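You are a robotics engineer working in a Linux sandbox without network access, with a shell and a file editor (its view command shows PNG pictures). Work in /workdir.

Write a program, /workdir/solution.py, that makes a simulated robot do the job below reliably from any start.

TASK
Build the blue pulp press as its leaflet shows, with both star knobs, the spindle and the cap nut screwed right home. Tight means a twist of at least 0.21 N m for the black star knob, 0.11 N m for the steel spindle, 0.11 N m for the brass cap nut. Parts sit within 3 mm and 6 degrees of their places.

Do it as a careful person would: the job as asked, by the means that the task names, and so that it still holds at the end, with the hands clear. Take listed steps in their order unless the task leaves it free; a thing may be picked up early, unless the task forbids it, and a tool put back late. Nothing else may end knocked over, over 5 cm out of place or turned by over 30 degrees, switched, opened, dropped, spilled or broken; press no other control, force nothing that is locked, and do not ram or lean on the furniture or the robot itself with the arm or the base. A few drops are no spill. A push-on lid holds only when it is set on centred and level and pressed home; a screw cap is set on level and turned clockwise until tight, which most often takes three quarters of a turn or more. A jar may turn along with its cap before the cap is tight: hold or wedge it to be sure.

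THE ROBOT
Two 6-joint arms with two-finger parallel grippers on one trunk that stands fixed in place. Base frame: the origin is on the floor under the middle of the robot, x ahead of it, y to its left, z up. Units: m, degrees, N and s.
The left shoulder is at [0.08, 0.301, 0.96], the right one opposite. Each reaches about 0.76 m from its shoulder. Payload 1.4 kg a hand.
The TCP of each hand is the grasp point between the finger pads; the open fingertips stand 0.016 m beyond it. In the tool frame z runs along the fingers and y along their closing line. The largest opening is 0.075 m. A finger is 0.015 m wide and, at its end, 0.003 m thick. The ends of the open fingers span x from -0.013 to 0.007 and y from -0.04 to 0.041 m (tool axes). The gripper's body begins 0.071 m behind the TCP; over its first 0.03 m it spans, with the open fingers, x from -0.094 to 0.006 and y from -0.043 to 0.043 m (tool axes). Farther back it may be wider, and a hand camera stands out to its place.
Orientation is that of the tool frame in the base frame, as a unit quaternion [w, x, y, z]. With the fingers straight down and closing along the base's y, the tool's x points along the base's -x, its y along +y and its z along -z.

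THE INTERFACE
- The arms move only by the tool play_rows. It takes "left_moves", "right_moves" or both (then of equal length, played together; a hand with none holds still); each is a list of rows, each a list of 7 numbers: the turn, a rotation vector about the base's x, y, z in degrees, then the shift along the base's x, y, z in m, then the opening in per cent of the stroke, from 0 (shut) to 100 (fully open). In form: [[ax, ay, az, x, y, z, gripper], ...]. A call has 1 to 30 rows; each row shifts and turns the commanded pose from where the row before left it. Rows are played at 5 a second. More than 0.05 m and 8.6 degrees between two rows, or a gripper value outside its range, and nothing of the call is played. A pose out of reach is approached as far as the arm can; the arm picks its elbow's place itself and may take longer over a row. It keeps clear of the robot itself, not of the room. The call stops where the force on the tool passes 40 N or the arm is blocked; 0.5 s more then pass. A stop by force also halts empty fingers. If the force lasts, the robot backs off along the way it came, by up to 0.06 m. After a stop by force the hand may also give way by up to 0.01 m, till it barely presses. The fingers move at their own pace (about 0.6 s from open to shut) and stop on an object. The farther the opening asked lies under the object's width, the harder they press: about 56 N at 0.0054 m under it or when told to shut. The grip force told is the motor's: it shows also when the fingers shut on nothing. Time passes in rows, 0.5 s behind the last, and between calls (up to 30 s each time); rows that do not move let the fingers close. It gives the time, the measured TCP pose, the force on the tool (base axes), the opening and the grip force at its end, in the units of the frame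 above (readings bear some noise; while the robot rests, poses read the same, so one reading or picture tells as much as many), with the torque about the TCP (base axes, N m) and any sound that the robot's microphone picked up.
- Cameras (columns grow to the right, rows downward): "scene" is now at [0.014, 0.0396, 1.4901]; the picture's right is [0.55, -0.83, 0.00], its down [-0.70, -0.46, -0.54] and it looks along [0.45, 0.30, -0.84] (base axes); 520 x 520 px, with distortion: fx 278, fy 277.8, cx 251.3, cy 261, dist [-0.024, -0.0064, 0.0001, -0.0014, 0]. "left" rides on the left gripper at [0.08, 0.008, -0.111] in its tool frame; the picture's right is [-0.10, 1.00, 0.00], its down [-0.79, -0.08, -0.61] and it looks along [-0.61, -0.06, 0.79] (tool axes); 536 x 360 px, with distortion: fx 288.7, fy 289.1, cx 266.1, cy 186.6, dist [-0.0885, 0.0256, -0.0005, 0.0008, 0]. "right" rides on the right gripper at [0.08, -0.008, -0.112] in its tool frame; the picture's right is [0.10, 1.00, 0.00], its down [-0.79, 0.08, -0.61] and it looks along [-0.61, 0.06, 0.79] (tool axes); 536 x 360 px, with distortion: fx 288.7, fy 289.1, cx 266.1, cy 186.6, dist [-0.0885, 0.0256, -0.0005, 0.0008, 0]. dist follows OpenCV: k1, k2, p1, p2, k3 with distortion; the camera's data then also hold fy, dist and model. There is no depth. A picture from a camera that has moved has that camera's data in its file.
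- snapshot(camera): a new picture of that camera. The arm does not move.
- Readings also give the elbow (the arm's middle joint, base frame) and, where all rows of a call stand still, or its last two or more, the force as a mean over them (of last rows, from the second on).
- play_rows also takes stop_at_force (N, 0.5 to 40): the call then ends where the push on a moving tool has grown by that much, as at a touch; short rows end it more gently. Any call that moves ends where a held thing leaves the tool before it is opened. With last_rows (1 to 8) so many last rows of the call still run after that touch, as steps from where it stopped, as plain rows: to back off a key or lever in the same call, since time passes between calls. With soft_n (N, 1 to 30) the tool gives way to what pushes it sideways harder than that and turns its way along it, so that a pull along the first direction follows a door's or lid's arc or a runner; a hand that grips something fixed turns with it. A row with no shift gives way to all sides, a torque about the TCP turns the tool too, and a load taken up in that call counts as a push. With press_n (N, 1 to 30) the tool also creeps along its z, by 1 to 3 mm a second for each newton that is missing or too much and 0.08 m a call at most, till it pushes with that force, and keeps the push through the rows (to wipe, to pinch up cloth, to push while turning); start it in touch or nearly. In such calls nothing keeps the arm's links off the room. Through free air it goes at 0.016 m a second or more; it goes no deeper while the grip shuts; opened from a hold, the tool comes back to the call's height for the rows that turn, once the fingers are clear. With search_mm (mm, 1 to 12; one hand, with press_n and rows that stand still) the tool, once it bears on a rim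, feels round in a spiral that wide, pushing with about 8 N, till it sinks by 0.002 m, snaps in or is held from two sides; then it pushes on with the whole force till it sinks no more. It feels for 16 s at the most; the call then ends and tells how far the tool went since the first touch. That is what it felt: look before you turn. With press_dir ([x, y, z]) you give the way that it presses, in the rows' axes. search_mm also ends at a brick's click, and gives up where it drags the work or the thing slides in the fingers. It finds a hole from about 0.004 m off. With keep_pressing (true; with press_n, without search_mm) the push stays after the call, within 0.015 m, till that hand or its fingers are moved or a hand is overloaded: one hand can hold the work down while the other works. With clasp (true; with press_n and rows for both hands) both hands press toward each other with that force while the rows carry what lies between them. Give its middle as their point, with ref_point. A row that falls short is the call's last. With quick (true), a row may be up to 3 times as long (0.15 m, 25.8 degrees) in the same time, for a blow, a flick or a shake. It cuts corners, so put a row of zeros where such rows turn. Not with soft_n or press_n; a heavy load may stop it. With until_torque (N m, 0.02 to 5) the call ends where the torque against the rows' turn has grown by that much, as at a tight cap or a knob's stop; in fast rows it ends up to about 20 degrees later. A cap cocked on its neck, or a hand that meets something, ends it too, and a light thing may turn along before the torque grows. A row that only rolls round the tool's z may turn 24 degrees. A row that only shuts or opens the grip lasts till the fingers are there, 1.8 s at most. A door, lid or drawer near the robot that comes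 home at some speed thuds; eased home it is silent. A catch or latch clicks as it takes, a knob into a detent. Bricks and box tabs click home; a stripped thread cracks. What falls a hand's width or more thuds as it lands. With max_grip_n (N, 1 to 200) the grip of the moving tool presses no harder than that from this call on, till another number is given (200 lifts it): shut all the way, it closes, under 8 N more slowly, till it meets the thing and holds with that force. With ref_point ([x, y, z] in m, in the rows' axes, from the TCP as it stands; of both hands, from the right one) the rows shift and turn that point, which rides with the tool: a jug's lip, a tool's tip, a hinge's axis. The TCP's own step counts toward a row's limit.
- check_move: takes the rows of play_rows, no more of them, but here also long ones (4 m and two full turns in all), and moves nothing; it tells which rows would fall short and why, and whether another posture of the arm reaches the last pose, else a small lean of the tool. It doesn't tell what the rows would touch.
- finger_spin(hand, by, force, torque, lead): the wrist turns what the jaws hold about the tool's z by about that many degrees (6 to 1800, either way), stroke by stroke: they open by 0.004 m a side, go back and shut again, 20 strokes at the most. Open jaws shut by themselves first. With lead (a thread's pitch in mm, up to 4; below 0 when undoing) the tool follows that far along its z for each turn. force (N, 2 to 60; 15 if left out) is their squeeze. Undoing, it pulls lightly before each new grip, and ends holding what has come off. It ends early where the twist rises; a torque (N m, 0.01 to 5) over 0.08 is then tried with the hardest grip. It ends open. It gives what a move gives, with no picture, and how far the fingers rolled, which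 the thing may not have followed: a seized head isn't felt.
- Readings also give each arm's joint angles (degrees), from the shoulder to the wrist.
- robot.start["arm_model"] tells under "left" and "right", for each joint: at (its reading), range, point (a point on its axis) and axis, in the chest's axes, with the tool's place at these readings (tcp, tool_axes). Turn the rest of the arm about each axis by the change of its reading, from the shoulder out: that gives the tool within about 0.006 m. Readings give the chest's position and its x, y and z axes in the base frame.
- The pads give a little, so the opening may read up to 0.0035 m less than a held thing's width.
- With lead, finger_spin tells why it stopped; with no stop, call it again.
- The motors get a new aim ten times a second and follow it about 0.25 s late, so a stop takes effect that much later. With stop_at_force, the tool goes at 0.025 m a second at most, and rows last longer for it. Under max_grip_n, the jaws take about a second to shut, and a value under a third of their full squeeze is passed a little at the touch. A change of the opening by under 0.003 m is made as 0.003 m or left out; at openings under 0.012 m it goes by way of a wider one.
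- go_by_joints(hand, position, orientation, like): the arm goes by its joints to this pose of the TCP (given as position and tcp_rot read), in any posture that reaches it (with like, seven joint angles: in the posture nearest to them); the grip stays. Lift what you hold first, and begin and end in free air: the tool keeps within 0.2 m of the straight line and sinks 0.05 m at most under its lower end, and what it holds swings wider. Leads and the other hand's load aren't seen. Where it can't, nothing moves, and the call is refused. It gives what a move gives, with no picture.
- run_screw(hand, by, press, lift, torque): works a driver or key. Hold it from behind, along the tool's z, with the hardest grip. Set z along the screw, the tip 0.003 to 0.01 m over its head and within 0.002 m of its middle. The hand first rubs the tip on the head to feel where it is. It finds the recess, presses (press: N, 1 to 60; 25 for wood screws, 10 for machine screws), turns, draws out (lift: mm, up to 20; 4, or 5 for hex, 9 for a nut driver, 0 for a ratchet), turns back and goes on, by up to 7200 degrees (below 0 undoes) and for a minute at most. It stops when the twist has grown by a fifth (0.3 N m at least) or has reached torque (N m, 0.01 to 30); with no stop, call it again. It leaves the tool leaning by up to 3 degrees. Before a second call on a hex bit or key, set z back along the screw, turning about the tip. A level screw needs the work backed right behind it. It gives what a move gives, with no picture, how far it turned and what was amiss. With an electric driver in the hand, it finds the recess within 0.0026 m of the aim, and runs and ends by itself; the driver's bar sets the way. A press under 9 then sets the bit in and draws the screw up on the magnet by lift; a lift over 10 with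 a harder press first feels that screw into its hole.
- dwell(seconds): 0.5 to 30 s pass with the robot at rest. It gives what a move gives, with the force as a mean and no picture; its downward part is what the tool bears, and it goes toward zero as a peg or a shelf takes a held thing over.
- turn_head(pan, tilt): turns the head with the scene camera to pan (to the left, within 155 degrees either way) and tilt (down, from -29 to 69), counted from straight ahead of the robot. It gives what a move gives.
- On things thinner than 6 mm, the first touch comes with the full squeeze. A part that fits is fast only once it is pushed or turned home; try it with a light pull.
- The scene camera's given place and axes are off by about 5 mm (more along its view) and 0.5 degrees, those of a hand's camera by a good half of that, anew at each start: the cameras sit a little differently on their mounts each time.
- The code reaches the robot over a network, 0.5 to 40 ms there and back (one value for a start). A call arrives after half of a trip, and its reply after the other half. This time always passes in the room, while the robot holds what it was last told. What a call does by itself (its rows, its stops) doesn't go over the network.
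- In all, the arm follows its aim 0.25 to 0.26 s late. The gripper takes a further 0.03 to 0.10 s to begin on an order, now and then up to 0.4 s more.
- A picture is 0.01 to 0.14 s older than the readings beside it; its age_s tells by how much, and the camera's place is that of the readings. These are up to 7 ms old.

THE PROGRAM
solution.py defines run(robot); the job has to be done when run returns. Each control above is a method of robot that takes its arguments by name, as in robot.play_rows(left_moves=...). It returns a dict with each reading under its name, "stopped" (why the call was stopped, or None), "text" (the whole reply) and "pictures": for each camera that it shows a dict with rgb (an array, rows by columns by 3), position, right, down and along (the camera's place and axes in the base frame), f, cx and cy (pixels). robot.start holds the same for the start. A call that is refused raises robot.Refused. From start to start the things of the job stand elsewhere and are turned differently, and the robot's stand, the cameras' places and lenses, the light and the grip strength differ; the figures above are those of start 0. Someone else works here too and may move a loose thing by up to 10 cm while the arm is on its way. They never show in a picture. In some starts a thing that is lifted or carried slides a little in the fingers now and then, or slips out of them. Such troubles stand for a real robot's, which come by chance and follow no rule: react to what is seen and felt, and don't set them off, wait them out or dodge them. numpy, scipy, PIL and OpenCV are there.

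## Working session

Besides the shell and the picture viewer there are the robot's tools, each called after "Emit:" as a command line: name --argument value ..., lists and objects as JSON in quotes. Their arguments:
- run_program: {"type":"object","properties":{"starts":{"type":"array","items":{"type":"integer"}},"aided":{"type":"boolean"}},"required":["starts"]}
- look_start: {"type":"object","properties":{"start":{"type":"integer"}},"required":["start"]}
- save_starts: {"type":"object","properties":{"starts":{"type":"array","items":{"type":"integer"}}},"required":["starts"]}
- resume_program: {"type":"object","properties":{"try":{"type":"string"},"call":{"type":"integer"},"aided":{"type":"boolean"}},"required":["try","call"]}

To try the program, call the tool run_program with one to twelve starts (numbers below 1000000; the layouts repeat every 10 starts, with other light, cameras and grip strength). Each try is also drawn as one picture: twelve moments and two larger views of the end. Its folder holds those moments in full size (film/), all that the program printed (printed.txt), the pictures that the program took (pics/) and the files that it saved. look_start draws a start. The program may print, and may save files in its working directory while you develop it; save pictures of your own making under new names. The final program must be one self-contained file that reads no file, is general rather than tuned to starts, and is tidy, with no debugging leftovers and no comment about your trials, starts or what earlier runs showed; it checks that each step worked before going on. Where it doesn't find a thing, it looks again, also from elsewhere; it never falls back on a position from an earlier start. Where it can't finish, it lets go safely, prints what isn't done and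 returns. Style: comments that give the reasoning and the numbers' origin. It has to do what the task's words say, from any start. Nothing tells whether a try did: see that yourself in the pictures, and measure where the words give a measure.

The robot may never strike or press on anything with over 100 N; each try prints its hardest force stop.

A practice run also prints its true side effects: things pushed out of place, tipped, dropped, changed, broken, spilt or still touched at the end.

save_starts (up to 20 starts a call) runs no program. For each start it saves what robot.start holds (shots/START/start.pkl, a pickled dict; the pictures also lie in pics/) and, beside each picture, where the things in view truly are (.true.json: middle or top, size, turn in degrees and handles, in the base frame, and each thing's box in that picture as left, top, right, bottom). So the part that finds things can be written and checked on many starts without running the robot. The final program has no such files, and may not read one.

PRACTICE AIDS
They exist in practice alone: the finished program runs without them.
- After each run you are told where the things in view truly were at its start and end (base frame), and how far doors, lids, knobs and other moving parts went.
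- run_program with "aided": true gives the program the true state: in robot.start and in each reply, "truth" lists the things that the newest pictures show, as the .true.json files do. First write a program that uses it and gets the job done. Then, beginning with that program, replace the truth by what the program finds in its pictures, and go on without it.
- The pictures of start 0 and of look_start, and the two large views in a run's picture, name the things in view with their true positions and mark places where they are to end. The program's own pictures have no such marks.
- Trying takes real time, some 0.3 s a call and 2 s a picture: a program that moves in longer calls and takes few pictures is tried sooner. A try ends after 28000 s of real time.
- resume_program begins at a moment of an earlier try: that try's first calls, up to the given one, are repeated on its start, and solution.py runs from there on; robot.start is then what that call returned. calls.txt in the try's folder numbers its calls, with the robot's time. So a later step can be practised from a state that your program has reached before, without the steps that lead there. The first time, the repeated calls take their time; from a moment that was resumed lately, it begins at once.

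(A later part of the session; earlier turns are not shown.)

```bash
cd /workdir && cat src/30_kinematics.py src/40_vision.py src/45_search.py
```

```text
# ----------------------------------------------------------------------- the arms' build
# From robot.start["arm_model"]. Of the seven joints that are read, the third never moves;
# the other six are: swing, shoulder, elbow, and the wrist's pitch, yaw and roll.
# `side` is 1 for the left arm and -1 for the right, its mirror image.

SIDES = {"left": 1, "right": -1}
LOWEST = np.array([-148, -88, 2, -88, 2, -118.0])
HIGHEST = np.array([173, 118, 175, 88, 178, 118.0])
UPPER_ARM, FOREARM, WRIST = 0.264, np.hypot(0.245, 0.06), 0.074
CROOK = np.degrees(np.arctan2(0.06, 0.245))     # the elbow's reading with the arm straight
TOOL = shift(0.044, 0, 0.1663)                  # the TCP, from where yaw and roll axes meet
STIFFNESS = np.radians([80, 80, 80, 10, 10, 10])    # N m a degree, from force against lag
DOWN = turn("y", 180)                           # fingers down, camera towards -x
WIDEST = 0.075


def shoulder(side):
    return np.array([0.06, 0.3 * side, 0.96])


def links(side, q):
    """The frames that follow the six joints. Each link lies along its frame's z."""
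    q = np.moveaxis(q, -1, 0)
    swing = shift(*shoulder(side)) @ turn("z", -side * q[0])
    upper = swing @ shift(0.02) @ turn("y", q[1])
    fore = upper @ shift(z=UPPER_ARM) @ turn("y", q[2] - CROOK)
    pitch = fore @ shift(z=FOREARM) @ turn("y", q[3] + CROOK)
    yaw = pitch @ shift(z=WRIST) @ turn("x", -side * (q[4] - 90))
    return swing, upper, fore, pitch, yaw, yaw @ turn("z", -side * q[5])


def tool_pose(side, q):
    return links(side, q)[5] @ TOOL


def jacobian(side, q, point=None):
    """The tool's twist (at `point`, else at the TCP) for one degree of each joint."""
    frames = links(side, q)
    point = (frames[5] @ TOOL)[:3, 3] if point is None else point
    columns = []
    for T, axis, sign in zip(frames, (2, 1, 1, 1, 0, 2), (-side, 1, 1, 1, -side, -side)):
        w = sign * T[:3, axis]
        columns.append(np.r_[w, np.radians(np.cross(w, point - T[:3, 3]))])
    return np.array(columns).T


def joints_for(side, T):
    """Joint angles for a tool pose, elbow up. Out of reach, the arm comes out straight."""
    x, z = T[..., :3, 0], T[..., :3, 2]
    wrist = (T @ inverse(TOOL))[..., :3, 3] - shoulder(side)
    swing = turn("z", bearing(wrist))
    out, across = swing[..., :3, 0], swing[..., :3, 1]
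    pitch = np.arctan2((z * out).sum(-1), z[..., 2]) % (2 * np.pi)
    a = norm(wrist[..., :2]) - 0.02 - WRIST * np.sin(pitch)
    b = wrist[..., 2] - WRIST * np.cos(pitch)
    bend = np.arccos(np.clip((a * a + b * b - UPPER_ARM ** 2 - FOREARM ** 2)
                             / (2 * UPPER_ARM * FOREARM), -1, 1))
    lift = np.arctan2(a, b) - np.arctan2(FOREARM * np.sin(bend),
                                         UPPER_ARM + FOREARM * np.cos(bend))
    yaw = np.arccos(np.clip(-side * (z * across).sum(-1), -1, 1))
    x0 = (swing @ turn("y", np.degrees(pitch)))[..., :3, 0]
    roll = -side * np.arctan2((np.cross(x0, x) * z).sum(-1), (x0 * x).sum(-1))
    lift, bend, pitch, yaw, roll = np.degrees([lift, bend, pitch, yaw, roll])
    return np.stack([-side * bearing(wrist), lift, bend + CROOK,
                     pitch - lift - bend - CROOK, yaw, roll], -1)


def attainable(q):
    """The nearest angles that the robot is sure to accept as an aim."""
    return np.clip(q, np.maximum(LOWEST + 0.5, [-180, -180, CROOK + 6, -180, -180, -180]),
                   HIGHEST - 0.5)


def leeway(q):
    """Degrees to the nearest joint limit. An elbow within 10 degrees of straight counts as
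    one, for there the robot's own solution strays, and so does a wrist near gimbal lock."""
    low = np.maximum(LOWEST, [-180, -180, CROOK + 10, -180, 15, -180])
    high = np.minimum(HIGHEST, [180, 180, 180, 180, 165, 180])
    return np.minimum(q - low, high - q).min(-1)


# The hand in its tool frame, in mm, measured in pictures. A finger is a wedge; its sections
# are (z, back edge's x, thickness), and its front face lies at x = 7.
FINGER = [(16, -6, 3), (-12, -30, 7.5), (-54, -67, 25), (-70, -80, 25)]
# The left hand's finger outlines as its camera sees them, y counted from each pad's face.
FINGER_OUTLINES = {
    -1: [(-38, -1.1, -22.4), (-5.6, 0.6, 13.9), (5.7, 0, 16.3), (7.1, -2.2, 15.7),
         (7.1, -7.1, -11.6), (6.9, -24.8, -53.4), (7, -24.7, -61)],
    1: [(-29.8, 1, -13.6), (-5.9, 0.2, 14.9), (5.5, 0.6, 17.1), (6.8, 2.9, 16.5),
        (7.2, 7.6, -11.7), (6.5, 24, -49.2), (4.7, 25.3, -66)]}


def hand_shape(opening):
    """Fingers and rail, for what they hide."""
    solids = [Prism(-90, -66, box(-94, 8, -50, 50), seen="")]
    for sign in (-1, 1):
        for pair in zip(FINGER, FINGER[1:]):
            solids.append(Hull([(x, sign * y, z) for z, back, thick in pair
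                                for x in (back - 1, 8) for y in (0, thick + 1)],
                               shift(y=sign * opening / 2)))
    return Shape(*solids)


def finger_outlines(side, opening):
    return Shape(*[Outline(np.array(line) * [1, side, 1], shift(y=sign * side * opening / 2))
                   for sign, line in FINGER_OUTLINES.items()])


def finger_balls(opening):
    balls = []
    for z in (14, 7, -1, -11, -23, -37, -51, -63):
        back, thick = (np.interp(-z, [-f[0] for f in FINGER], [f[i] for f in FINGER])
                       for i in (1, 2))
        r = max(thick / 2, 2)
        for x in np.linspace(back + r, 7 - r, 3 if z > 5 else 4):
            balls += [(x, sign * (opening / MM / 2 + r), z, r) for sign in (-1, 1)]
    return np.array(balls) * MM


def body_balls(side):
    """Balls (x, y, z, radius) that cover the arm short of its fingers, link by link."""
    hand = [(x, y, -80, 13) for x in (-4, -24, -44, -64, -84) for y in (-34, -12, 12, 34)]
    hand += [(-44, 0, -105, 30), (-44, 0, -135, 30), (-82, 0, -97, 16),
             (87, 8 * side, -120, 19), (62, 6 * side, -123, 8), (45, 4 * side, -124, 8),
             (28, 3 * side, -125, 8), (10, 0, -125, 10)]
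    upper = [(0, 0, z, 48) for z in (150, 205, 264)]
    fore = [(-58 * (1 - z / 252), 0, z, 40) for z in range(0, 250, 50)] + [(0, 0, 252, 43)]
    pitch = [(0, 0, 74, 35), (-55, 0, 74, 37), (-45, 0, 30, 30)]
    return [np.array(b) * MM for b in (upper, fore, pitch, hand)]


def arm_balls(side, q, extra=np.zeros((0, 4))):
    """The arm as balls in the base frame, with `extra` ones that ride on the tool."""
    frames = links(side, q)
    upper, fore, pitch, hand = body_balls(side)
    groups = [(frames[1], upper), (frames[2], fore), (frames[3], pitch),
              (frames[5] @ TOOL, np.r_[hand, extra])]
    return (np.concatenate([carried(T, b[:, :3]) for T, b in groups], -2),
            np.concatenate([b[:, 3] for _, b in groups]))


# The robot's own trunk: the beam, the housings of both shoulders and the post of its head.
TRUNK = Thing("trunk", Shape(
    Prism(700, 905, box(-70, 155, -430, 430), seen=""),
    *[Tube(900, 1010, 55, at=at(60, y), seen="") for y in (-300, 300)],
    Tube(900, 1450, 45, at=at(-30), seen="")), np.eye(4))


# --------------------------------------------------------------------------- pictures

class View:
    """A picture, the frame of its camera, and the hands and arms that stood in its way."""

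    def __init__(self, picture, camera, hands, balls):
        self.rgb, self.camera, self.hands, self.balls = picture["rgb"], camera, hands, balls
        self.focal = np.array([picture["f"], picture["fy"]])
        self.middle = np.array([picture["cx"], picture["cy"]])
        self.lens = picture["dist"]
        self.size = np.array(self.rgb.shape[1::-1])
        self.slope = slopes(self.rgb)

    @property
    def eye(self):
        return self.camera.T[:3, 3]

    def project(self, P):
        """Pixels of points; those behind the camera or far aside land outside the picture."""
        C = carried(inverse(self.camera.T), P)
        xy = C[..., :2] / np.maximum(C[..., 2:], 1e-6)
        x, y, rr = xy[..., 0], xy[..., 1], np.square(xy).sum(-1)
        k1, k2, p1, p2, k3 = self.lens
        bent = (xy * (1 + rr * (k1 + rr * (k2 + rr * k3)))[..., None]
                + np.stack([2 * p1 * x * y + p2 * (rr + 2 * x * x),
                            2 * p2 * x * y + p1 * (rr + 2 * y * y)], -1))
        return np.where((rr < 2.2)[..., None], bent * self.focal + self.middle, -99.0)

    def inside(self, uv):
        return ((uv > 3) & (uv < self.size - 4)).all(-1)

    def shows(self, P, things):
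        """Which of the points are in the picture with nothing in front of them."""
        shown = self.inside(self.project(P))
        shown[shown] = in_sight(P[shown], self.eye, self.hands + list(things), self.balls)
        return shown

    def edges(self, thing, things):
        """A thing's visible edge points, their pixels, the normals there, and how much each
        counts: samples that lie within 3 px of each other tell nothing new."""
        T = thing.T
        P, tangent = thing.shape.edges(carried(inverse(T), self.eye))
        P, tangent = carried(T, P), tangent @ T[:3, :3].T
        shown = self.shows(P, things)
        P, tangent = P[shown], tangent[shown]
        uv = self.project(P)
        along = (self.project(P + 0.1 * EDGE_STEP * tangent) - uv) * 10
        return P, uv, unit(along)[:, ::-1] * [-1, 1], np.minimum(norm(along) / 3, 1)

    def contrast(self, uv, normal):
        """The colour's slope across and along the expected edges."""
        gx, gy = (sampled(g, uv) for g in self.slope)
        nx, ny = normal[..., :1], normal[..., 1:]
        return norm(gx * nx + gy * ny), norm(gx * ny - gy * nx)

    def match(self, uv, normal, reach):
        """Offset to the best edge within `reach` px along each normal, and its clearness."""
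        offsets = np.arange(-reach, reach + 0.01, 0.5)
        a, b = self.contrast(uv[:, None] + offsets[:, None] * normal[:, None], normal[:, None])
        peak = np.zeros(a.shape, bool)
        peak[:, 1:-1] = (a[:, 1:-1] > a[:, :-2]) & (a[:, 1:-1] >= a[:, 2:])
        merit = (peak & (a > 1.5 * b)) * np.minimum(a, CLEAR_EDGE)
        merit = merit * np.exp(-2 * (offsets / reach) ** 2)
        i, j = np.arange(len(uv)), merit.argmax(1).clip(1, len(offsets) - 2)
        before, top, after = a[i, j - 1], a[i, j], a[i, j + 1]
        summit = 0.25 * (before - after) / np.minimum(before - 2 * top + after, -1e-9)
        found = merit[i, j] > 0
        return (np.where(found, offsets[j] + summit, 0),
                found * np.clip((top - FAINT_EDGE) / (CLEAR_EDGE - FAINT_EDGE), 0, 1))


# Slopes as a share of the local brightness for each px: the cameras' grain stays under the
# first figure, and the outline of a white part on the white table reaches about half the second.
FAINT_EDGE, CLEAR_EDGE = 0.02, 0.09


def slopes(rgb):
    smooth = cv2.GaussianBlur(rgb.astype(np.float32), (0, 0), 0.7)
    level = cv2.GaussianBlur(smooth.mean(2), (0, 0), 3)[..., None] + 30
    return [cv2.Scharr(smooth, -1, *d) / (32 * level) for d in ((1, 0), (0, 1))]


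def sampled(image, uv):
    """An image's values at a table of pixels."""
    return cv2.remap(image, uv.astype(np.float32), None, cv2.INTER_LINEAR)


def in_sight(P, eye, things, balls):
    clear = (passing(P, eye, balls[:, :3]) > balls[:, 3]).all(1)
    for thing in things:
        clear[clear] = ~thing.hides(P[clear], eye)
    return clear


def spread(turns=(0, 0, 0), shifts=(0, 0, 0)):
    """How far a frame may be off: one column of twist for each unit of its prior."""
    return np.diag(np.r_[np.broadcast_to(turns, 3), np.broadcast_to(shifts, 3) * MM])


def fit(views, subjects, things, freedom, reaches=(8, 8, 5, 5, 3, 3, 2, 2)):
    """Moves the frames in `freedom` till the subjects' edges lie on those of the pictures.

    `things` may hide them. Returns the share of each subject's edges that was found, the
    length of edge in view (in samples), and each frame's remaining covariance.
    """
    ends = np.cumsum([A.shape[1] for A in freedom.values()])
    blocks = {frame: slice(end - A.shape[1], end)
              for (frame, A), end in zip(freedom.items(), ends)}
    state = np.zeros(ends[-1])
    for reach in reaches:
        rows, offsets, weights = [np.zeros((0, len(state)))], [[]], [[]]
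        found, in_view = dict.fromkeys(subjects, 0), dict.fromkeys(subjects, 1e-9)
        for view, thing in itertools.product(views, subjects):
            P, uv, normal, share = view.edges(thing, things)
            if len(P) == 0:
                continue
            offset, clear = view.match(uv, normal, reach)
            found[thing] += share @ ((np.abs(offset) < 1) * np.minimum(4 * clear, 1))
            in_view[thing] += share.sum()
            pull = np.stack([((view.project(P + 1e-5 * e) - uv) * normal).sum(1) / 1e-5
                             for e in np.eye(3)], 1)
            J = np.zeros((len(P), len(state)))
            for sign, chain in ((1, thing.chain()), (-1, view.camera.chain())):
                for frame in (f for f in chain if f in freedom):
                    lever = np.radians(np.cross(P - frame.T[:3, 3], pull))
                    J[:, blocks[frame]] += sign * np.c_[lever, pull] @ freedom[frame]
            rows.append(J), offsets.append(offset), weights.append(share * clear)
        J, offset, weight = map(np.concatenate, (rows, offsets, weights))
        step = np.zeros(len(state))
        for _ in range(4):
            w = weight / (1 + ((offset - J @ step) / (reach / 4)) ** 2)
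            information = J.T @ (J * w[:, None]) + np.eye(len(state))
            step = np.linalg.solve(information, J.T @ (w * offset) - state)
        state += step
        changes = {f: inverse(f.T) @ nudged(f.T, A @ step[blocks[f]]) for f, A in freedom.items()}
        for frame, change in changes.items():
            frame.local = squared(frame.local @ change)
    doubt = np.linalg.inv(information)
    return ({t: found[t] / in_view[t] for t in subjects}, in_view,
            {f: A @ doubt[blocks[f], blocks[f]] @ A.T for f, A in freedom.items()})


def hunt(views, subjects, things, frame, twists):
    """Gives `frame` the one of many small twists that lays most edges on the pictures'. The
    largest has to gain 8 clear samples, so that grain alone moves nothing."""
    motions = nudged(frame.T, twists) @ inverse(frame.T)
    size = norm(twists / np.diag(spread(1, 1))) ** 2
    merit = -4 * CLEAR_EDGE * size / size.max()
    for view in views:
        riding = frame in view.camera.chain()
        for thing in subjects:
            P, _, normal, share = view.edges(thing, things)
            every = max(1, len(P) // 120)
            if len(P):
                uv = view.project(carried(inverse(motions) if riding else motions, P[::every]))
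                a, b = view.contrast(uv, normal[None, ::every])
                merit += every * np.clip(a - b, 0, CLEAR_EDGE / 2) @ share[::every]
    frame.T = nudged(frame.T, twists[merit.argmax()])


def twist_grid(*directions):
    """All sums of multiples: each direction is (twist, how many times either way)."""
    counts = grid(*[np.arange(-n, n + 1) for _, n in directions])
    return sum(np.outer(c, twist) for c, (twist, _) in zip(counts, directions))


def turning(axis, degrees, about=np.zeros(3)):
    """A small turn as a twist; `about` is its centre, from the frame's origin."""
    return degrees * np.r_[axis, np.radians(np.cross(about, axis))]


def sliding(axis, mm):
    return np.r_[0, 0, 0, np.asarray(axis) * mm * MM]


# ------------------------------------------------------------ finding things on the table

# Ranges of brightness, warmth (log red over blue) and greenness, with the table as white.
MATERIALS = {
    "blue": ((0.15, 0.6), (-1.1, -0.4), (-0.05, 0.22)),
    "wood": ((0.4, 1.05), (0.35, 0.95), (-0.02, 0.14)),
    "brass": ((0.3, 1.3), (0.45, 2.5), (0.14, 0.8)),
    "red": ((0.15, 0.55), (0.6, 1.7), (-0.8, -0.22)),
    "black": ((-1, 0.35), (-0.25, 0.25), (-0.12, 0.18)),
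    "steel": ((0.2, 2), (-0.25, 0.25), (-0.06, 0.22)),
    "white": ((0.55, 1.5), (-0.12, 0.12), (-0.06, 0.06)),
}
MADE_OF = dict(base="blue", yoke="blue", holder="wood", ram="wood", nut="brass", wheel="red",
               knob="black", cup="white", disc="white", dish="steel", basket="steel",
               pillar="steel", spindle="steel")


def tints(view, centre):
    """A picture's brightness, warmth and greenness against the table round `centre`."""
    x, y = grid(*[np.linspace(-0.3, 0.3, 40)] * 2)
    P = centre + np.c_[x, y, 0 * x]
    smooth = cv2.GaussianBlur(view.rgb.astype(np.float32), (0, 0), 0.8)
    uv = view.project(P[view.shows(P, [])])
    seen = sampled(smooth, uv[None])[0] if len(uv) > 50 else smooth.reshape(-1, 3)
    seen = seen[np.argsort(seen.sum(1))]
    rgb = smooth / np.median(seen[int(0.55 * len(seen)):int(0.9 * len(seen))], 0)
    r, g, b = np.log(rgb + 0.02).transpose(2, 0, 1)
    return np.dstack([rgb.mean(2), r - b, g - (r + b) / 2])


def likeness(tint, material):
    """1 inside a material's ranges, fading to 0 just outside."""
    low, high = np.array(MATERIALS[material], np.float32).T
    return np.clip(1 - (np.maximum(low - tint, tint - high) / [0.08, 0.1, 0.04]).max(-1), 0, 1)


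def innards(shape):
    """Points well inside a shape: from any side they show its colour."""
    low, high = shape.skin.min(0), shape.skin.max(0)
    P = np.random.default_rng(0).uniform(low, high, (4000, 3))
    depth = -shape.distance(P)
    return P[depth > min(0.5 * depth.max(), 3 * MM)][:40]


def unblocked(view, known, table):
    """Where a picture shows neither the robot itself nor things that are known."""
    u, v = grid(*[np.arange(1.5, n, 4) for n in view.size])
    lens = np.c_[np.diag(view.focal), view.middle]
    xy = cv2.undistortPoints(np.c_[u, v][:, None], np.r_[lens, [[0, 0, 1]]], view.lens)[:, 0]
    rays = unit(np.c_[xy, np.ones(len(xy))]) @ view.camera.T[:3, :3].T
    far = (view.eye[2] - table) / np.maximum(-rays[:, 2:], 0.2)
    clear = in_sight(view.eye + rays * far, view.eye, view.hands + list(known), view.balls)
    clear = np.float32(clear.reshape(len(set(u)), -1).T)
    return cv2.resize(cv2.erode(clear, np.ones((3, 3)), borderValue=0), tuple(view.size))


class Chart:
    """Pictures laid on level planes over the table and averaged. An edge or a colour stays
    sharp only on the plane at its own height, so a shape can be slid over all of them."""

    CELL = 2 * MM

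    def __init__(self, views, origin, size, known=()):
        self.views, self.origin = views, origin
        self.cells = (np.array(size) / (4 * self.CELL)).astype(int) * 4
        self.tints = [tints(v, origin[:3, 3]) for v in views]
        self.open = [unblocked(v, known, origin[2, 3]) for v in views]
        self.layers = {}

    def place(self, i, j, z=0.0):
        """The pose of cell (i, j), which counts along the origin's x and y."""
        middle = (self.cells - 1) / 2
        return self.origin @ shift((i - middle[0]) * self.CELL, (j - middle[1]) * self.CELL, z)

    def laid(self, z):
        """For each picture, its pixels on the plane at height z and how much they count."""
        i, j = np.meshgrid(*[np.arange(1.5, n, 4) for n in self.cells], indexing="ij")
        P = self.place(i, j, z)[..., :3, 3]
        for view, clear in zip(self.views, self.open):
            uv = view.project(P).astype(np.float32)
            sight = view.eye - P
            detail = view.focal[0] * MM * np.sqrt(np.abs(sight[..., 2]) / norm(sight) ** 3)
            weight = cv2.erode(np.float32(sampled(clear, uv) * np.minimum(detail, 0.8)),
                               np.ones((3, 3)))
            yield [cv2.resize(a, tuple(self.cells[::-1])) for a in (uv, weight)]

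    def layer(self, z, cue):
        """The mean over the pictures of a cue on the plane at z mm."""
        if (z, cue) not in self.layers:
            total, weights = 0, 0.05
            for view, tint, (uv, weight) in zip(self.views, self.tints, self.laid(z * MM)):
                if cue == "edges":
                    # Complex numbers, their angle twice that of the edge's normal.
                    gy, gx = slopes(sampled(view.rgb, uv))
                    xx, yy, xy = (cv2.GaussianBlur((a * b).sum(2), (0, 0), 0.7)
                                  for a, b in ((gx, gx), (gy, gy), (gx, gy)))
                    value = (xx - yy + 2j * xy) / (xx + yy + (2 * FAINT_EDGE) ** 2)
                elif cue == "glints":
                    # Bare steel is full of small lights and darks; shadows are smooth.
                    busy = np.minimum(np.hypot(*map(norm, view.slope)) / CLEAR_EDGE, 1)
                    bare = cv2.erode(np.float32(likeness(tint, "steel")), np.ones((3, 3)))
                    value = sampled(cv2.GaussianBlur(busy * bare, (0, 0), 1), uv)
                elif cue == "vivid":
                    value = np.float32(norm(sampled(tint, uv)[..., 1:] - [0, 0.05]) > 0.4)
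                else:
                    value = likeness(sampled(tint, uv), cue)
                total, weights = total + value * weight, weights + weight
            self.layers[z, cue] = np.complex64(total / weights)
        return self.layers[z, cue]

    def slide(self, cue, P, factors=1):
        """For each cell, the mean of a cue at points P from it, each times its factor."""
        total, step = np.zeros(self.cells, np.complex64), 4 if cue == "edges" else 8
        for p, factor in zip(P, np.complex64(factors * np.ones(len(P)))):
            layer = self.layer(step * int(round(p[2] / MM / step)), cue)
            d = np.rint(p[:2] / self.CELL).astype(int).clip(-self.cells, self.cells)
            here, there = (tuple(map(slice, np.maximum(e, 0), self.cells + np.minimum(e, 0)))
                           for e in (-d, d))
            total[here] += layer[there] * factor
        return total.real / len(P)

    def candidates(self, name, rest, yaws, count):
        """The likeliest poses of a part that rests as in `rest`, turned by one of the yaws."""
        shape = SHAPES[name]
        above = carried(inverse(rest), carried(rest, shape.centre) + [0, 0, 1])
        P, tangent = shape.edges(above)
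        keep = ~shape.hides(P, above) & (np.abs(tangent @ rest[2, :3]) < 0.4)
        every = 1 + keep.sum() // 100
        P, tangent, inner = P[keep][::every], tangent[keep][::every], innards(shape)
        a = np.linspace(0, 2 * np.pi, 30, endpoint=False)
        round_it = shape.centre + np.c_[0 * a, 30 * np.sin(a), 58 * np.cos(a)] * MM
        merit = []
        for T in turn("z", np.array(yaws, float)) @ rest:
            if name == "spindle":
                # It mirrors the table and is too small to show an outline from afar.
                merit.append(self.slide("glints", carried(T, inner))
                             - self.slide("glints", carried(T, round_it)))
            else:
                factors = -np.exp(-2j * np.radians(bearing(tangent @ T[:3, :3].T)))
                hue = self.slide(MADE_OF[name], carried(T, inner[:12]))
                merit.append(self.slide("edges", carried(T, P), factors) * np.minimum(hue / 0.6, 1))
        best, yaw, found = np.max(merit, 0), np.array(yaws)[np.argmax(merit, 0)], []
        while len(found) < count and best.max() > 0.03:
            i, j = np.unravel_index(best.argmax(), best.shape)
            found.append(self.place(i, j) @ turn("z", yaw[i, j]) @ rest)
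            cv2.circle(best, (int(j), int(i)), int(0.6 * shape.radius / self.CELL), 0, -1)
        return found

    def colour_share(self, thing, things):
        """How much of a thing has its material's colour, where it is in sight."""
        P, shares = carried(thing.T, innards(thing.shape)), [[0]]
        for view, tint in zip(self.views, self.tints):
            uv = view.project(P[view.shows(P, things)])
            if len(uv):
                shares.append(likeness(sampled(tint, uv[None])[0], MADE_OF[thing.name]))
        return np.concatenate(shares).mean()


# The spindle mirrors the table, so that its outline alone is too faint to go by. These weights
# were fitted to pictures of it and of its look-alikes. Each row is for 100 samples of a region;
# the columns are for being in sight at all, vivid colour, fine detail, a tint unlike that of
# the surroundings, and slopes along and across the axis (for edges: their normal).
SPINDLE_WEIGHTS = np.float32([[-3.3, 0.0, 2.5, 3.1, 4.1, 0.0],      # thread
                              [-0.1, -1.8, 0.2, 2.8, 0.0, -1.3],    # collar
                              [-1.0, -1.5, 1.0, 3.3, 0.0, 2.2],     # shaft and tip
                              [-0.6, 1.5, 0.0, -0.4, -2.7, -0.4],   # the 6 mm round it
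                              [-2.0, 1.1, 4.4, -2.4, 10.9, -1.6]])  # edges


def steel_cues(view, things, table):
    """Two images: the first four cues of SPINDLE_WEIGHTS, and the products of the slopes.
    Other colourless things and the leaflet are blanked out."""
    blur = lambda image, width: cv2.GaussianBlur(np.float32(image), (0, 0), width)
    tint, level = tints(view, table), np.log(view.rgb.mean(2) + 20)
    grey = np.float32(likeness(tint, "steel"))
    bare = cv2.erode(grey, np.ones((3, 3)))
    detail = blur(np.square(blur(level, 0.8) - blur(level, 2)), 1)
    green = np.uint8(np.clip(128 + 400 * tint[..., 2], 0, 255))
    unlike = np.minimum(np.abs(np.float32(green) - cv2.medianBlur(green, 41)) / 24, 1)
    plain = [t for t in things if MADE_OF.get(t.name, "white") in ("white", "black", "steel")]
    clear, (gx, gy) = unblocked(view, plain, table[2]), view.slope
    return (np.dstack([clear, clear * (1 - grey), clear * bare * detail / (detail + 0.03 ** 2),
                       clear * bare * unlike]),
            np.dstack([clear * bare * blur((a * b).sum(2), 0.7)
                       for a, b in ((gx, gx), (gy, gy), (gx, gy))]))


def spindle_regions(T, eye):
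    """Points 1.5 mm apart on a plane through the spindle that faces the eye, and which of
    its regions is seen at each."""
    middle, eye = SHAPES["spindle"].centre, carried(inverse(T), eye)
    aside = unit(np.cross([0, 0, 1], middle - eye))
    a, b = np.mgrid[-35:36, -14:15] * 1.5 * MM
    P = middle + np.outer(a, np.cross(unit(middle - eye), aside)) + np.outer(b, aside)
    rays, region = 0.12 * unit(P - eye), np.full(len(P), -1)
    far_to_near = list(zip(SHAPES["spindle"].solids, (0, 0, 1, 2, 2)))[::1 if eye[2] > middle[2] else -1]
    for (solid, _), number in far_to_near:
        region[solid.blocks(P - rays / 2, rays, 0)] = number
    apart = cv2.distanceTransform(np.uint8(region < 0).reshape(a.shape), cv2.DIST_L2, 3).ravel()
    region[(apart > 0) & (apart < 4.5)] = 3
    return carried(T, P[region >= 0]), region[region >= 0]


def spindle_merits(view, cues, things, poses, moves):
    """A table of the evidence for the spindle at each pose, shifted by each of the moves.
    One close picture gives 6 to 18 where it is, and seldom over 4 by chance."""
    merits = np.zeros((len(poses), len(moves)))
    for merit, T in zip(merits, poses):
        spindle = Thing("spindle", SHAPES["spindle"], T)
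        P, region = spindle_regions(T, view.eye)
        shown, middle = view.shows(P, things), carried(T, spindle.shape.centre)
        if shown.any() and view.inside(view.project(middle)):
            _, edges, normals, _ = view.edges(spindle, things + [spindle])
            axis = unit(view.project(middle + MM * T[:3, 2]) - view.project(middle))
            x, y = np.float32(np.r_[np.tile(axis, (shown.sum(), 1)), normals]).T
            uv = (np.r_[view.project(P[shown]), edges]
                  + (view.project(middle + moves) - view.project(middle))[:, None])
            xx, yy, xy = sampled(cues[1], uv).transpose(2, 0, 1)
            along = np.maximum(xx * x * x + yy * y * y + 2 * xy * x * y, 0)
            slope = np.dstack([along, np.maximum(xx + yy - along, 0)])
            seen = np.dstack([sampled(cues[0], uv), slope / (slope + 0.06 ** 2)])
            weights = SPINDLE_WEIGHTS[np.r_[region[shown], np.full(len(edges), 4)]]
            merit += seen.reshape(len(moves), -1) @ weights.ravel() / 100
    return merits
```

```bash
cd /workdir && cat src/50_arm.py src/60_room.py
```

```text
# ----------------------------------------------------------------------- moving an arm

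class Mishap(Exception):
    """A step went wrong in a way that a fresh attempt may put right."""


class Halted(Mishap):
    """The robot has ended a move early."""


class Lost(Mishap):
    """A thing has to be looked for before the next attempt."""

    def __init__(self, thing, why):
        super().__init__(why)
        self.thing = thing


class Arm:
    """One arm, driven joint by joint.

    The robot follows rows of tool poses, but its errors belong to the joints: each reads a
    fixed angle wrong (`offset`) and trails its aim by its friction, and the whole arm sits a
    little askew on the trunk (`stand`). So all motion is planned in true joint angles, and
    the aim leads each moving joint by the lag that it will have.
    """

    PLAY = np.array([0.18, 0.06, 0, 0.03, 0.09, 0.07])      # a link trails its motor by this
    SCATTER = np.array([0.04, 0.1, 0.1, 0.35, 0.25, 0.2])   # of a joint's smallest moves

    def __init__(self, robot, name):
        self.robot, self.name, self.side = robot, name, SIDES[name]
        self.offset, self.held, self.gripped = np.zeros(6), None, 0
        self.stand = self.usual_stand = np.eye(4)
        self.learnt = np.zeros((2, 6))      # lag beyond the usual, going down and going up
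        self.way, self.reading, self.trail = np.ones(6), 0, 0
        self.read(robot.start)
        self.aim, self.asked = self.reading, WIDEST
        self.mount = inverse(self.hand.T) @ camera_pose(robot.start["pictures"][name])

    def read(self, reply):
        w, x, y, z = reply[self.name + "_tcp_rot"]
        T = pose(Rotation.from_quat([x, y, z, w]).as_matrix(), reply[self.name + "_position"])
        before, self.reading = self.reading, joints_for(self.side, T)
        self.trail = np.clip(self.trail + self.reading - before, -self.PLAY, self.PLAY)
        self.opening = max(reply[self.name + "_grip_width"], 0)
        self.twist = reply[self.name + "_moment"][2]    # against a clockwise turn, from above
        self.renew()

    def renew(self):
        """A new frame for the hand, so that earlier pictures keep theirs."""
        self.q = self.reading + self.offset - self.trail
        self.hand = Frame(self.pose(self.q))
        if self.held:
            self.held.parent = self.hand

    def believe(self):
        """Keeps, for the moves near here, what a picture has shown of the hand's pose."""
        self.stand = self.hand.T @ inverse(tool_pose(self.side, self.q))

    def pose(self, q):
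        return self.stand @ tool_pose(self.side, q)

    def joints(self, T):
        return joints_for(self.side, inverse(self.stand) @ T)

    def balls(self, q, *riders):
        centres, radii = arm_balls(self.side, q, *riders)
        return carried(self.stand, centres), radii

    def leeway(self, q):
        return leeway(q - self.offset)

    def lead(self, q, way, push=np.zeros(6)):
        """Degrees by which the aim must lead joints that move `way` (1, -1, or 0 to rest in
        the middle of their friction). The shoulder's friction grows with the reach. `push`
        is a twist and a force to bear on the work, besides the weight of what is held."""
        T = self.pose(q)
        reach = norm((T[:3, 3] - shoulder(self.side))[:2])
        friction = np.array([0.45, 0.3 + 2.4 * reach, 1.0, 0.8, 0.85, 0.8])
        if self.held:
            weight = np.array([0, 0, PARTS[self.held.name].weight])
            lever = carried(T @ self.held.local, self.held.shape.centre) - T[:3, 3]
            push = push + np.r_[np.cross(lever, weight), weight]
        effort = jacobian(self.side, q).T @ np.r_[push[:3], np.degrees(push[3:])] / STIFFNESS
        learnt = self.learnt.mean(0) + way * (self.learnt[1] - self.learnt[0]) / 2
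        return way * (friction + self.PLAY) + learnt + effort

    def play(self, aims, rest=0, **options):
        """Sends aims (joint angles as read) as rows, split to stay within a row's limits."""
        grip, rows = 100 * self.asked / WIDEST, []
        aims = attainable(np.reshape(aims, (-1, 6)))
        poses = tool_pose(self.side, np.array([self.aim, *aims]))
        for step in gap(poses[:-1], poses[1:]) if len(aims) else ():
            n = 1 + int(max(norm(step[:3]) / 8.55, norm(step[3:]) / 0.049))
            rows += [[*(step / n), grip]] * n
        rows += [[0] * 6 + [grip]] * rest
        calls = -(-len(rows) // 30)
        for i in range(calls):
            part = rows[i * len(rows) // calls:(i + 1) * len(rows) // calls]
            reply = self.robot.play_rows(**{self.name + "_moves": part}, **options)
            self.read(reply)
            if reply["stopped"] or "out of reach" in reply["text"]:
                self.rebase()
                raise Halted(f"the {self.name} arm {reply['stopped'] or 'fell short'}")
        if len(aims):
            self.aim = aims[-1]

    def rebase(self):
        """Rows count from the robot's own aim, which isn't known after a call that ended
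        early. A move by the joints, to where the arm is anyway, sets it anew."""
        self.aim = attainable(self.reading + self.lead(self.q, np.zeros(6)))
        T = tool_pose(self.side, self.aim)
        x, y, z, w = Rotation.from_matrix(T[:3, :3]).as_quat()
        try:
            self.read(self.robot.go_by_joints(hand=self.name, position=T[:3, 3].tolist(),
                                              orientation=[w, x, y, z]))
        except self.robot.Refused:
            self.aim = self.reading

    def aims_along(self, path, push=np.zeros(6)):
        """The aims for a path of true angles. Friction holds a joint best that has under 0.1
        degrees to go in all, if its aim leaves it in peace."""
        aims, reached, way = [], self.q, np.zeros(6)
        for q in path:
            moves = np.abs(q - reached) > np.where((q - reached) * way > 0, 0, 0.1)
            way = np.where(moves, np.sign(q - reached), way)
            reached = np.where(moves, q, reached)
            aims.append(np.where(way, reached - self.offset, self.reading)
                        + self.lead(q, way, push))
        self.way = way
        return aims

    def paced(self, corners, pace):
        """Rows through the corners that start and end gently. At a pace of 1 the fastest
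        row takes the hand 35 mm or turns a joint 7 degrees."""
        Q = np.array([self.q, *corners])
        steps = np.diff(Q, axis=0)
        travel = [norm(jacobian(self.side, q + d / 2)[3:] @ d) for q, d in zip(Q, steps)]
        cost = np.maximum(np.array(travel) / 0.035, np.abs(steps).max(1) / 7) / pace + 1e-6
        run = np.r_[0, np.cumsum(cost)]
        rows = np.arange(4 + int(run[-1])) + 0.5
        done = np.cumsum(np.minimum(np.minimum(rows / 3, rows[::-1] / 4), 1))
        return np.stack([np.interp(run[-1] * done / done[-1], run, q) for q in Q.T], 1)

    def move(self, corners, pace=1.0, free=True, rest=3, push=np.zeros(6)):
        """Moves through joint angles. In free air, what is left over teaches the lags."""
        path = self.paced(corners, pace)
        lately = path[-1] - (path[-5] if len(path) > 4 else self.q)
        self.play(self.aims_along(path, push), rest)
        if free:
            self.learn(path[-1], lately * self.way > 0.4, 0.5)

    def relax(self):
        """Puts the aims in the middle of the joints' friction, where nothing creeps."""
        self.play([self.reading + self.lead(self.q, np.zeros(6))])

    def learn(self, goal, joints, gain):
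        miss = np.clip(goal - self.q, -1, 1) * joints
        self.learnt[(self.way > 0).astype(int), np.arange(6)] += gain * miss
        self.learnt = self.learnt.clip(-1.5, 1.5)

    def trim(self, goal, slack, point=np.zeros(3), tries=12):
        """Nudges the tool's `point` to within `slack` (a twist) of its place at the pose
        `goal`. A joint sticks and then jumps, so only those move whose gain outweighs their
        scatter (which grows by a fifth of the step), and from rest they are first aimed a
        little short. Returns what is left, in units of the slack."""
        subsets = np.array(list(itertools.product((False, True), repeat=6)))
        way, short = np.zeros(6), np.zeros(6)
        for tried in range(tries + 1):
            here = self.hand.T @ shift(*point)
            miss = gap(here, goal @ shift(*point)) / slack
            if np.abs(miss).max() < 1 or tried == tries:
                break
            J = jacobian(self.side, self.q, here[:3, 3]) / slack[:, None]
            lever, Js = norm(J.T), J * subsets[:, None]
            Jt = np.swapaxes(Js, 1, 2)
            moves = np.linalg.solve(Jt @ Js + np.diag((0.2 * lever) ** 2), Jt @ miss[:, None])[..., 0]
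            cost = (norm(moves @ J.T - miss) ** 2
                    + norm(lever * np.hypot(subsets * self.SCATTER, 0.2 * moves)) ** 2)
            step = moves[1 + cost[1:].argmin()]
            going_on, way = np.sign(step) == way, np.sign(step)
            rested = self.reading + self.lead(self.q, 0.75 * way) + 0.7 * step
            creep = self.aim + way * np.maximum(0.8 * np.abs(step), 0.06 + short)
            before = self.q
            self.play([np.where(going_on & (way != 0), creep, rested)], 2)
            short = np.where((self.q - before) * way < 0.05, 0.08, 0)
        self.relax()
        return np.abs(miss).max()

    def sunk(self, q, depth, point):
        """The angles q with the shoulder moved so far that the tool's `point` is lower."""
        rate = jacobian(self.side, q, carried(self.pose(q), point))[5, 1]
        return q - [0, depth / rate, 0, 0, 0, 0]

    def sink(self, depth, point):
        """The last millimetres down are left to the shoulder, while friction holds the other
        joints: that way nothing jumps aside."""
        self.move([self.sunk(self.q, depth, point)], 0.05, free=False)

    def line(self, goal):
        """Joint angles along a straight line from here to a tool pose."""
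        twist = gap(self.hand.T, goal)
        n = 2 + int(max(norm(twist[3:]) / 0.01, norm(twist[:3]) / 4))
        return self.joints(nudged(self.hand.T, np.outer(np.linspace(0, 1, n)[1:], twist)))

    def rise(self, height, pace=0.3):
        """Straight up, as far as the joints allow."""
        path = self.line(shift(z=height) @ self.hand.T)
        path = path[np.cumprod(self.leeway(path) > -2) > 0]
        if len(path):
            self.move(path, pace, free=False)

    def grip(self, opening, force=200):
        self.asked = min(opening, WIDEST)
        self.play([], 1, max_grip_n=force)

    def riders(self, opening=None):
        """Balls for the fingers and for what they hold, in the tool's frame."""
        balls = finger_balls(self.opening if opening is None else opening)
        if self.held:
            skin = carried(self.held.local, self.held.shape.skin)
            balls = np.r_[balls, np.c_[skin, np.zeros(len(skin))]]
        return balls


def camera_pose(picture):
    axes = np.array([picture["right"], picture["down"], picture["along"]]).T
    return squared(pose(axes, picture["position"]))


# ------------------------------------------------------------ finding a way through the room

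ROOMY = 0.025       # clearance on the way: at speed the hand strays by a good centimetre
PARKED = np.array([0, -35, 100, 80, 90, 0.0])   # folded over the shoulder, out of all views


class Room:
    """What stands where, and how the arms get about between it."""

    def __init__(self, robot):
        self.robot = robot
        self.arms = [Arm(robot, name) for name in SIDES]
        self.head = Frame(camera_pose(robot.start["pictures"]["scene"]))
        self.things, self.clutter, self.fences = [], None, []
        self.table = 0.74           # a usual table; the first pictures measure it
        self.floor = ROD_TOP * MM   # till it is surveyed, things this high may stand anywhere
        self.dice = np.random.default_rng(0)

    def note(self, *what):
        pass

    def other(self, arm):
        return self.arms[arm is self.arms[0]]

    def look(self, arm=None):
        """A picture from an arm's hand, or else from the head."""
        name = arm.name if arm else "scene"
        picture = self.robot.snapshot(camera=name)["pictures"][name]
        return View(picture, Frame(arm.mount, arm.hand) if arm else self.head,
                    *self.in_the_way(arm))

    def in_the_way(self, looking):
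        hands, balls = [TRUNK], [np.zeros((0, 4))]
        for arm in self.arms:
            hands.append(Thing("hand", hand_shape(arm.opening), np.eye(4), arm.hand))
            if arm is not looking:
                centres, radii = arm.balls(arm.q)
                balls.append(np.c_[centres, radii + 3 * MM])
        return hands, np.concatenate(balls)

    def clearance(self, arm, Q, riders, ignore=(), alone=False):
        """The room round the arm at each of the joint angles Q, up to ROOMY."""
        centres, radii = arm.balls(Q, riders)
        P, r = centres.reshape(-1, 3), np.tile(radii, len(Q))
        room = np.minimum(P[:, 2] - self.table - self.floor - r, ROOMY)
        for thing in self.things + [TRUNK]:
            if thing is not arm.held and thing not in ignore:
                T, shape = thing.T, thing.shape
                near = norm(P - carried(T, shape.centre)) < shape.radius + r + room
                if near.any():
                    room[near] = np.minimum(
                        room[near], shape.distance(carried(inverse(T), P[near])) - r[near])
        for outward, bottles, wall in self.fences:
            out = P @ outward + r
            over = P[:, 2] - r - self.table - 0.1
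            room = np.minimum(room, np.minimum(wall - out, np.maximum(bottles - out, over)))
        if self.clutter:
            low = P[:, 2] - r < self.clutter.maxes[2] + ROOMY
            room[low] = np.minimum(room[low], self.clutter.query(
                P[low], distance_upper_bound=0.08)[0] - r[low] - 5 * MM)
        if not alone:
            # 20 mm more for the other arm, or the robot would take avoiding action itself.
            other = self.other(arm)
            C, R = other.balls(other.q, finger_balls(other.opening)[::3])
            near = (np.abs(P - P.clip(C.min(0), C.max(0))).max(1) < r + 0.09)
            room[near] = np.minimum(room[near], (cdist(P[near], C) - R).min(1) - r[near] - 0.02)
        return room.reshape(len(Q), -1).min(1)

    def route(self, arm, goal, roomy):
        """Corners of a clear path to the joint angles `goal`, or None. Detours are drawn at
        random, upwards and towards the shoulder only: no picture vouches for the far side."""
        riders, ends = arm.riders(), np.array([arm.q, goal])
        tips = arm.pose(ends)[:, :3, 3]
        tight = self.clearance(arm, ends, riders)

        def clear(Q):
            # Near an end in a tight spot, the room has only to grow with the distance.
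            away = cdist(arm.pose(Q)[:, :3, 3], tips)
            need = np.minimum((tight - 3 * MM + 12 * roomy * np.maximum(away - 0.03, 0)).min(1), roomy - MM)
            return self.clearance(arm, Q, riders) >= need

        def passable(a, b):
            n = 3 + int(np.abs(b - a) @ [0.5, 0.5, 0.4, 0.25, 0.2, 0.15] / 0.7)
            Q = np.linspace(a, b, n)
            return clear(Q[2::5]).all() and clear(Q).all()

        def shortest(Q):
            Q = np.r_[ends, Q]
            length, checked = cdist(*[Q * [1, 1, 0.8, 0.5, 0.4, 0.3]] * 2) + 3, set()
            while (before := dijkstra(length, indices=0, return_predecessors=True)[1])[1] >= 0:
                nodes = [1]
                while nodes[0] != 0:
                    nodes.insert(0, before[nodes[0]])
                for a, b in zip(nodes, nodes[1:]):
                    if (a, b) not in checked and not passable(Q[a], Q[b]):
                        length[a, b] = length[b, a] = np.inf
                        break
                    checked.add((a, b))
                else:
                    return list(Q[nodes[1:]])
            return None

        if passable(*ends):
            return [goal]
        n = 400
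        T = arm.pose(ends[0] + self.dice.uniform(-0.6, 1.6, (n, 1)).clip(0, 1) * (ends[1] - ends[0]))
        swing = turn("z", bearing(T[:, :3, 3] - shoulder(arm.side)))[:, :3, :3]
        step = self.dice.uniform([-1, -0.4, -0.1], [0.1, 0.4, 1], (n, 3))
        step *= self.dice.uniform(0.03, 0.3, (n, 1))
        T[:, :3, 3] += (swing @ step[..., None])[..., 0]
        over_ends = shift(z=np.array([0.03, 0.06, 0.1, 0.14, 0.18]))[:, None] @ arm.pose(ends)
        Q = arm.joints(np.r_[over_ends.reshape(-1, 4, 4), T])
        Q = Q[arm.leeway(Q) > 4]
        Q = Q[clear(Q)]
        folded = [PARKED + [q[0], 0, 0, 0, 0, 0] for q in ends]
        return shortest(Q[:24]) or shortest(np.r_[Q[:60], folded])

    def travel(self, arm, goal, insist=True):
        """Goes to the joint angles `goal`, the slower the less room there is. Tells whether
        there was a way."""
        arm.stand = arm.usual_stand
        arm.renew()
        corners = arm.leeway(goal) > 0 and self.route(arm, goal, ROOMY)
        if not corners and insist and self.park(self.other(arm)):
            corners = self.route(arm, goal, ROOMY)
        if not corners and (insist or goal is PARKED):
            corners = arm.leeway(goal) > -2 and self.route(arm, goal, ROOMY / 2)
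        if not corners and insist:
            raise Mishap(f"no clear way for the {arm.name} arm")
        for corner in corners or ():
            Q = np.linspace(arm.q, corner, 13)[1:]
            pace = np.clip(self.clearance(arm, Q, arm.riders()) / ROOMY, 0.3, 0.7 if arm.held else 1)
            last = corner is corners[-1] and goal is not PARKED
            arm.move(Q, pace, free=last, rest=3 * last)
        return bool(corners)

    def park(self, arm):
        """Folds an arm away; tells whether it moved."""
        return np.abs(arm.q - PARKED).max() > 5 and self.travel(arm, PARKED, insist=False)

    def draw_back(self, rise=0.04):
        """Lifts any hand that is close to something."""
        for arm in self.arms:
            if self.clearance(arm, arm.q[None], arm.riders())[0] < ROOMY - MM:
                arm.rise(rise)

    def vantages(self, arm, target, near, far, n=12000):
        """Random clear joint angles from which the hand's camera faces a point, with the
        cameras' poses. The point lies above the fingertips in the picture, or between them."""
        draw = lambda low, high: self.dice.uniform(low, high, n)
        heading = bearing(target - shoulder(arm.side)) + draw(-80, 80)
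        T = (turn("z", heading) @ turn("y", -draw(-20, 65)) @ turn("x", draw(-15, 15)) @ DOWN)
        up = draw(-0.1, 0.45)
        ray = unit(np.c_[draw(-1, 1) * np.where(up > 0.25, 0.35, 0.08), -up, np.ones(n)])
        T[:, :3, 3] = target - (T @ arm.mount @ shift(*(ray.T * draw(near, far))))[:, :3, 3]
        Q = arm.joints(T)
        Q = Q[(arm.leeway(Q) > 6) & (Q[:, 1] > PARKED[1] - 10)][:400]
        Q = Q[self.clearance(arm, Q, arm.riders()) >= ROOMY - MM] if len(Q) else Q
        return Q, arm.pose(Q) @ arm.mount

    def share_in_view(self, arm, cameras, P):
        """For each pose of a hand's camera, the share of the points that it would show past
        its own fingers. The picture spans 40 degrees to each side and 30 upwards."""
        C = carried(inverse(cameras), P).reshape(-1, 3)
        shown = (np.abs(C[:, :2]) < C[:, 2:] * [0.85, 0.58]).all(1)
        shown[shown] = ~hand_shape(arm.opening).hides(carried(arm.mount, C[shown]), arm.mount[:3, 3])
        return shown.reshape(len(cameras), -1).mean(1)
```

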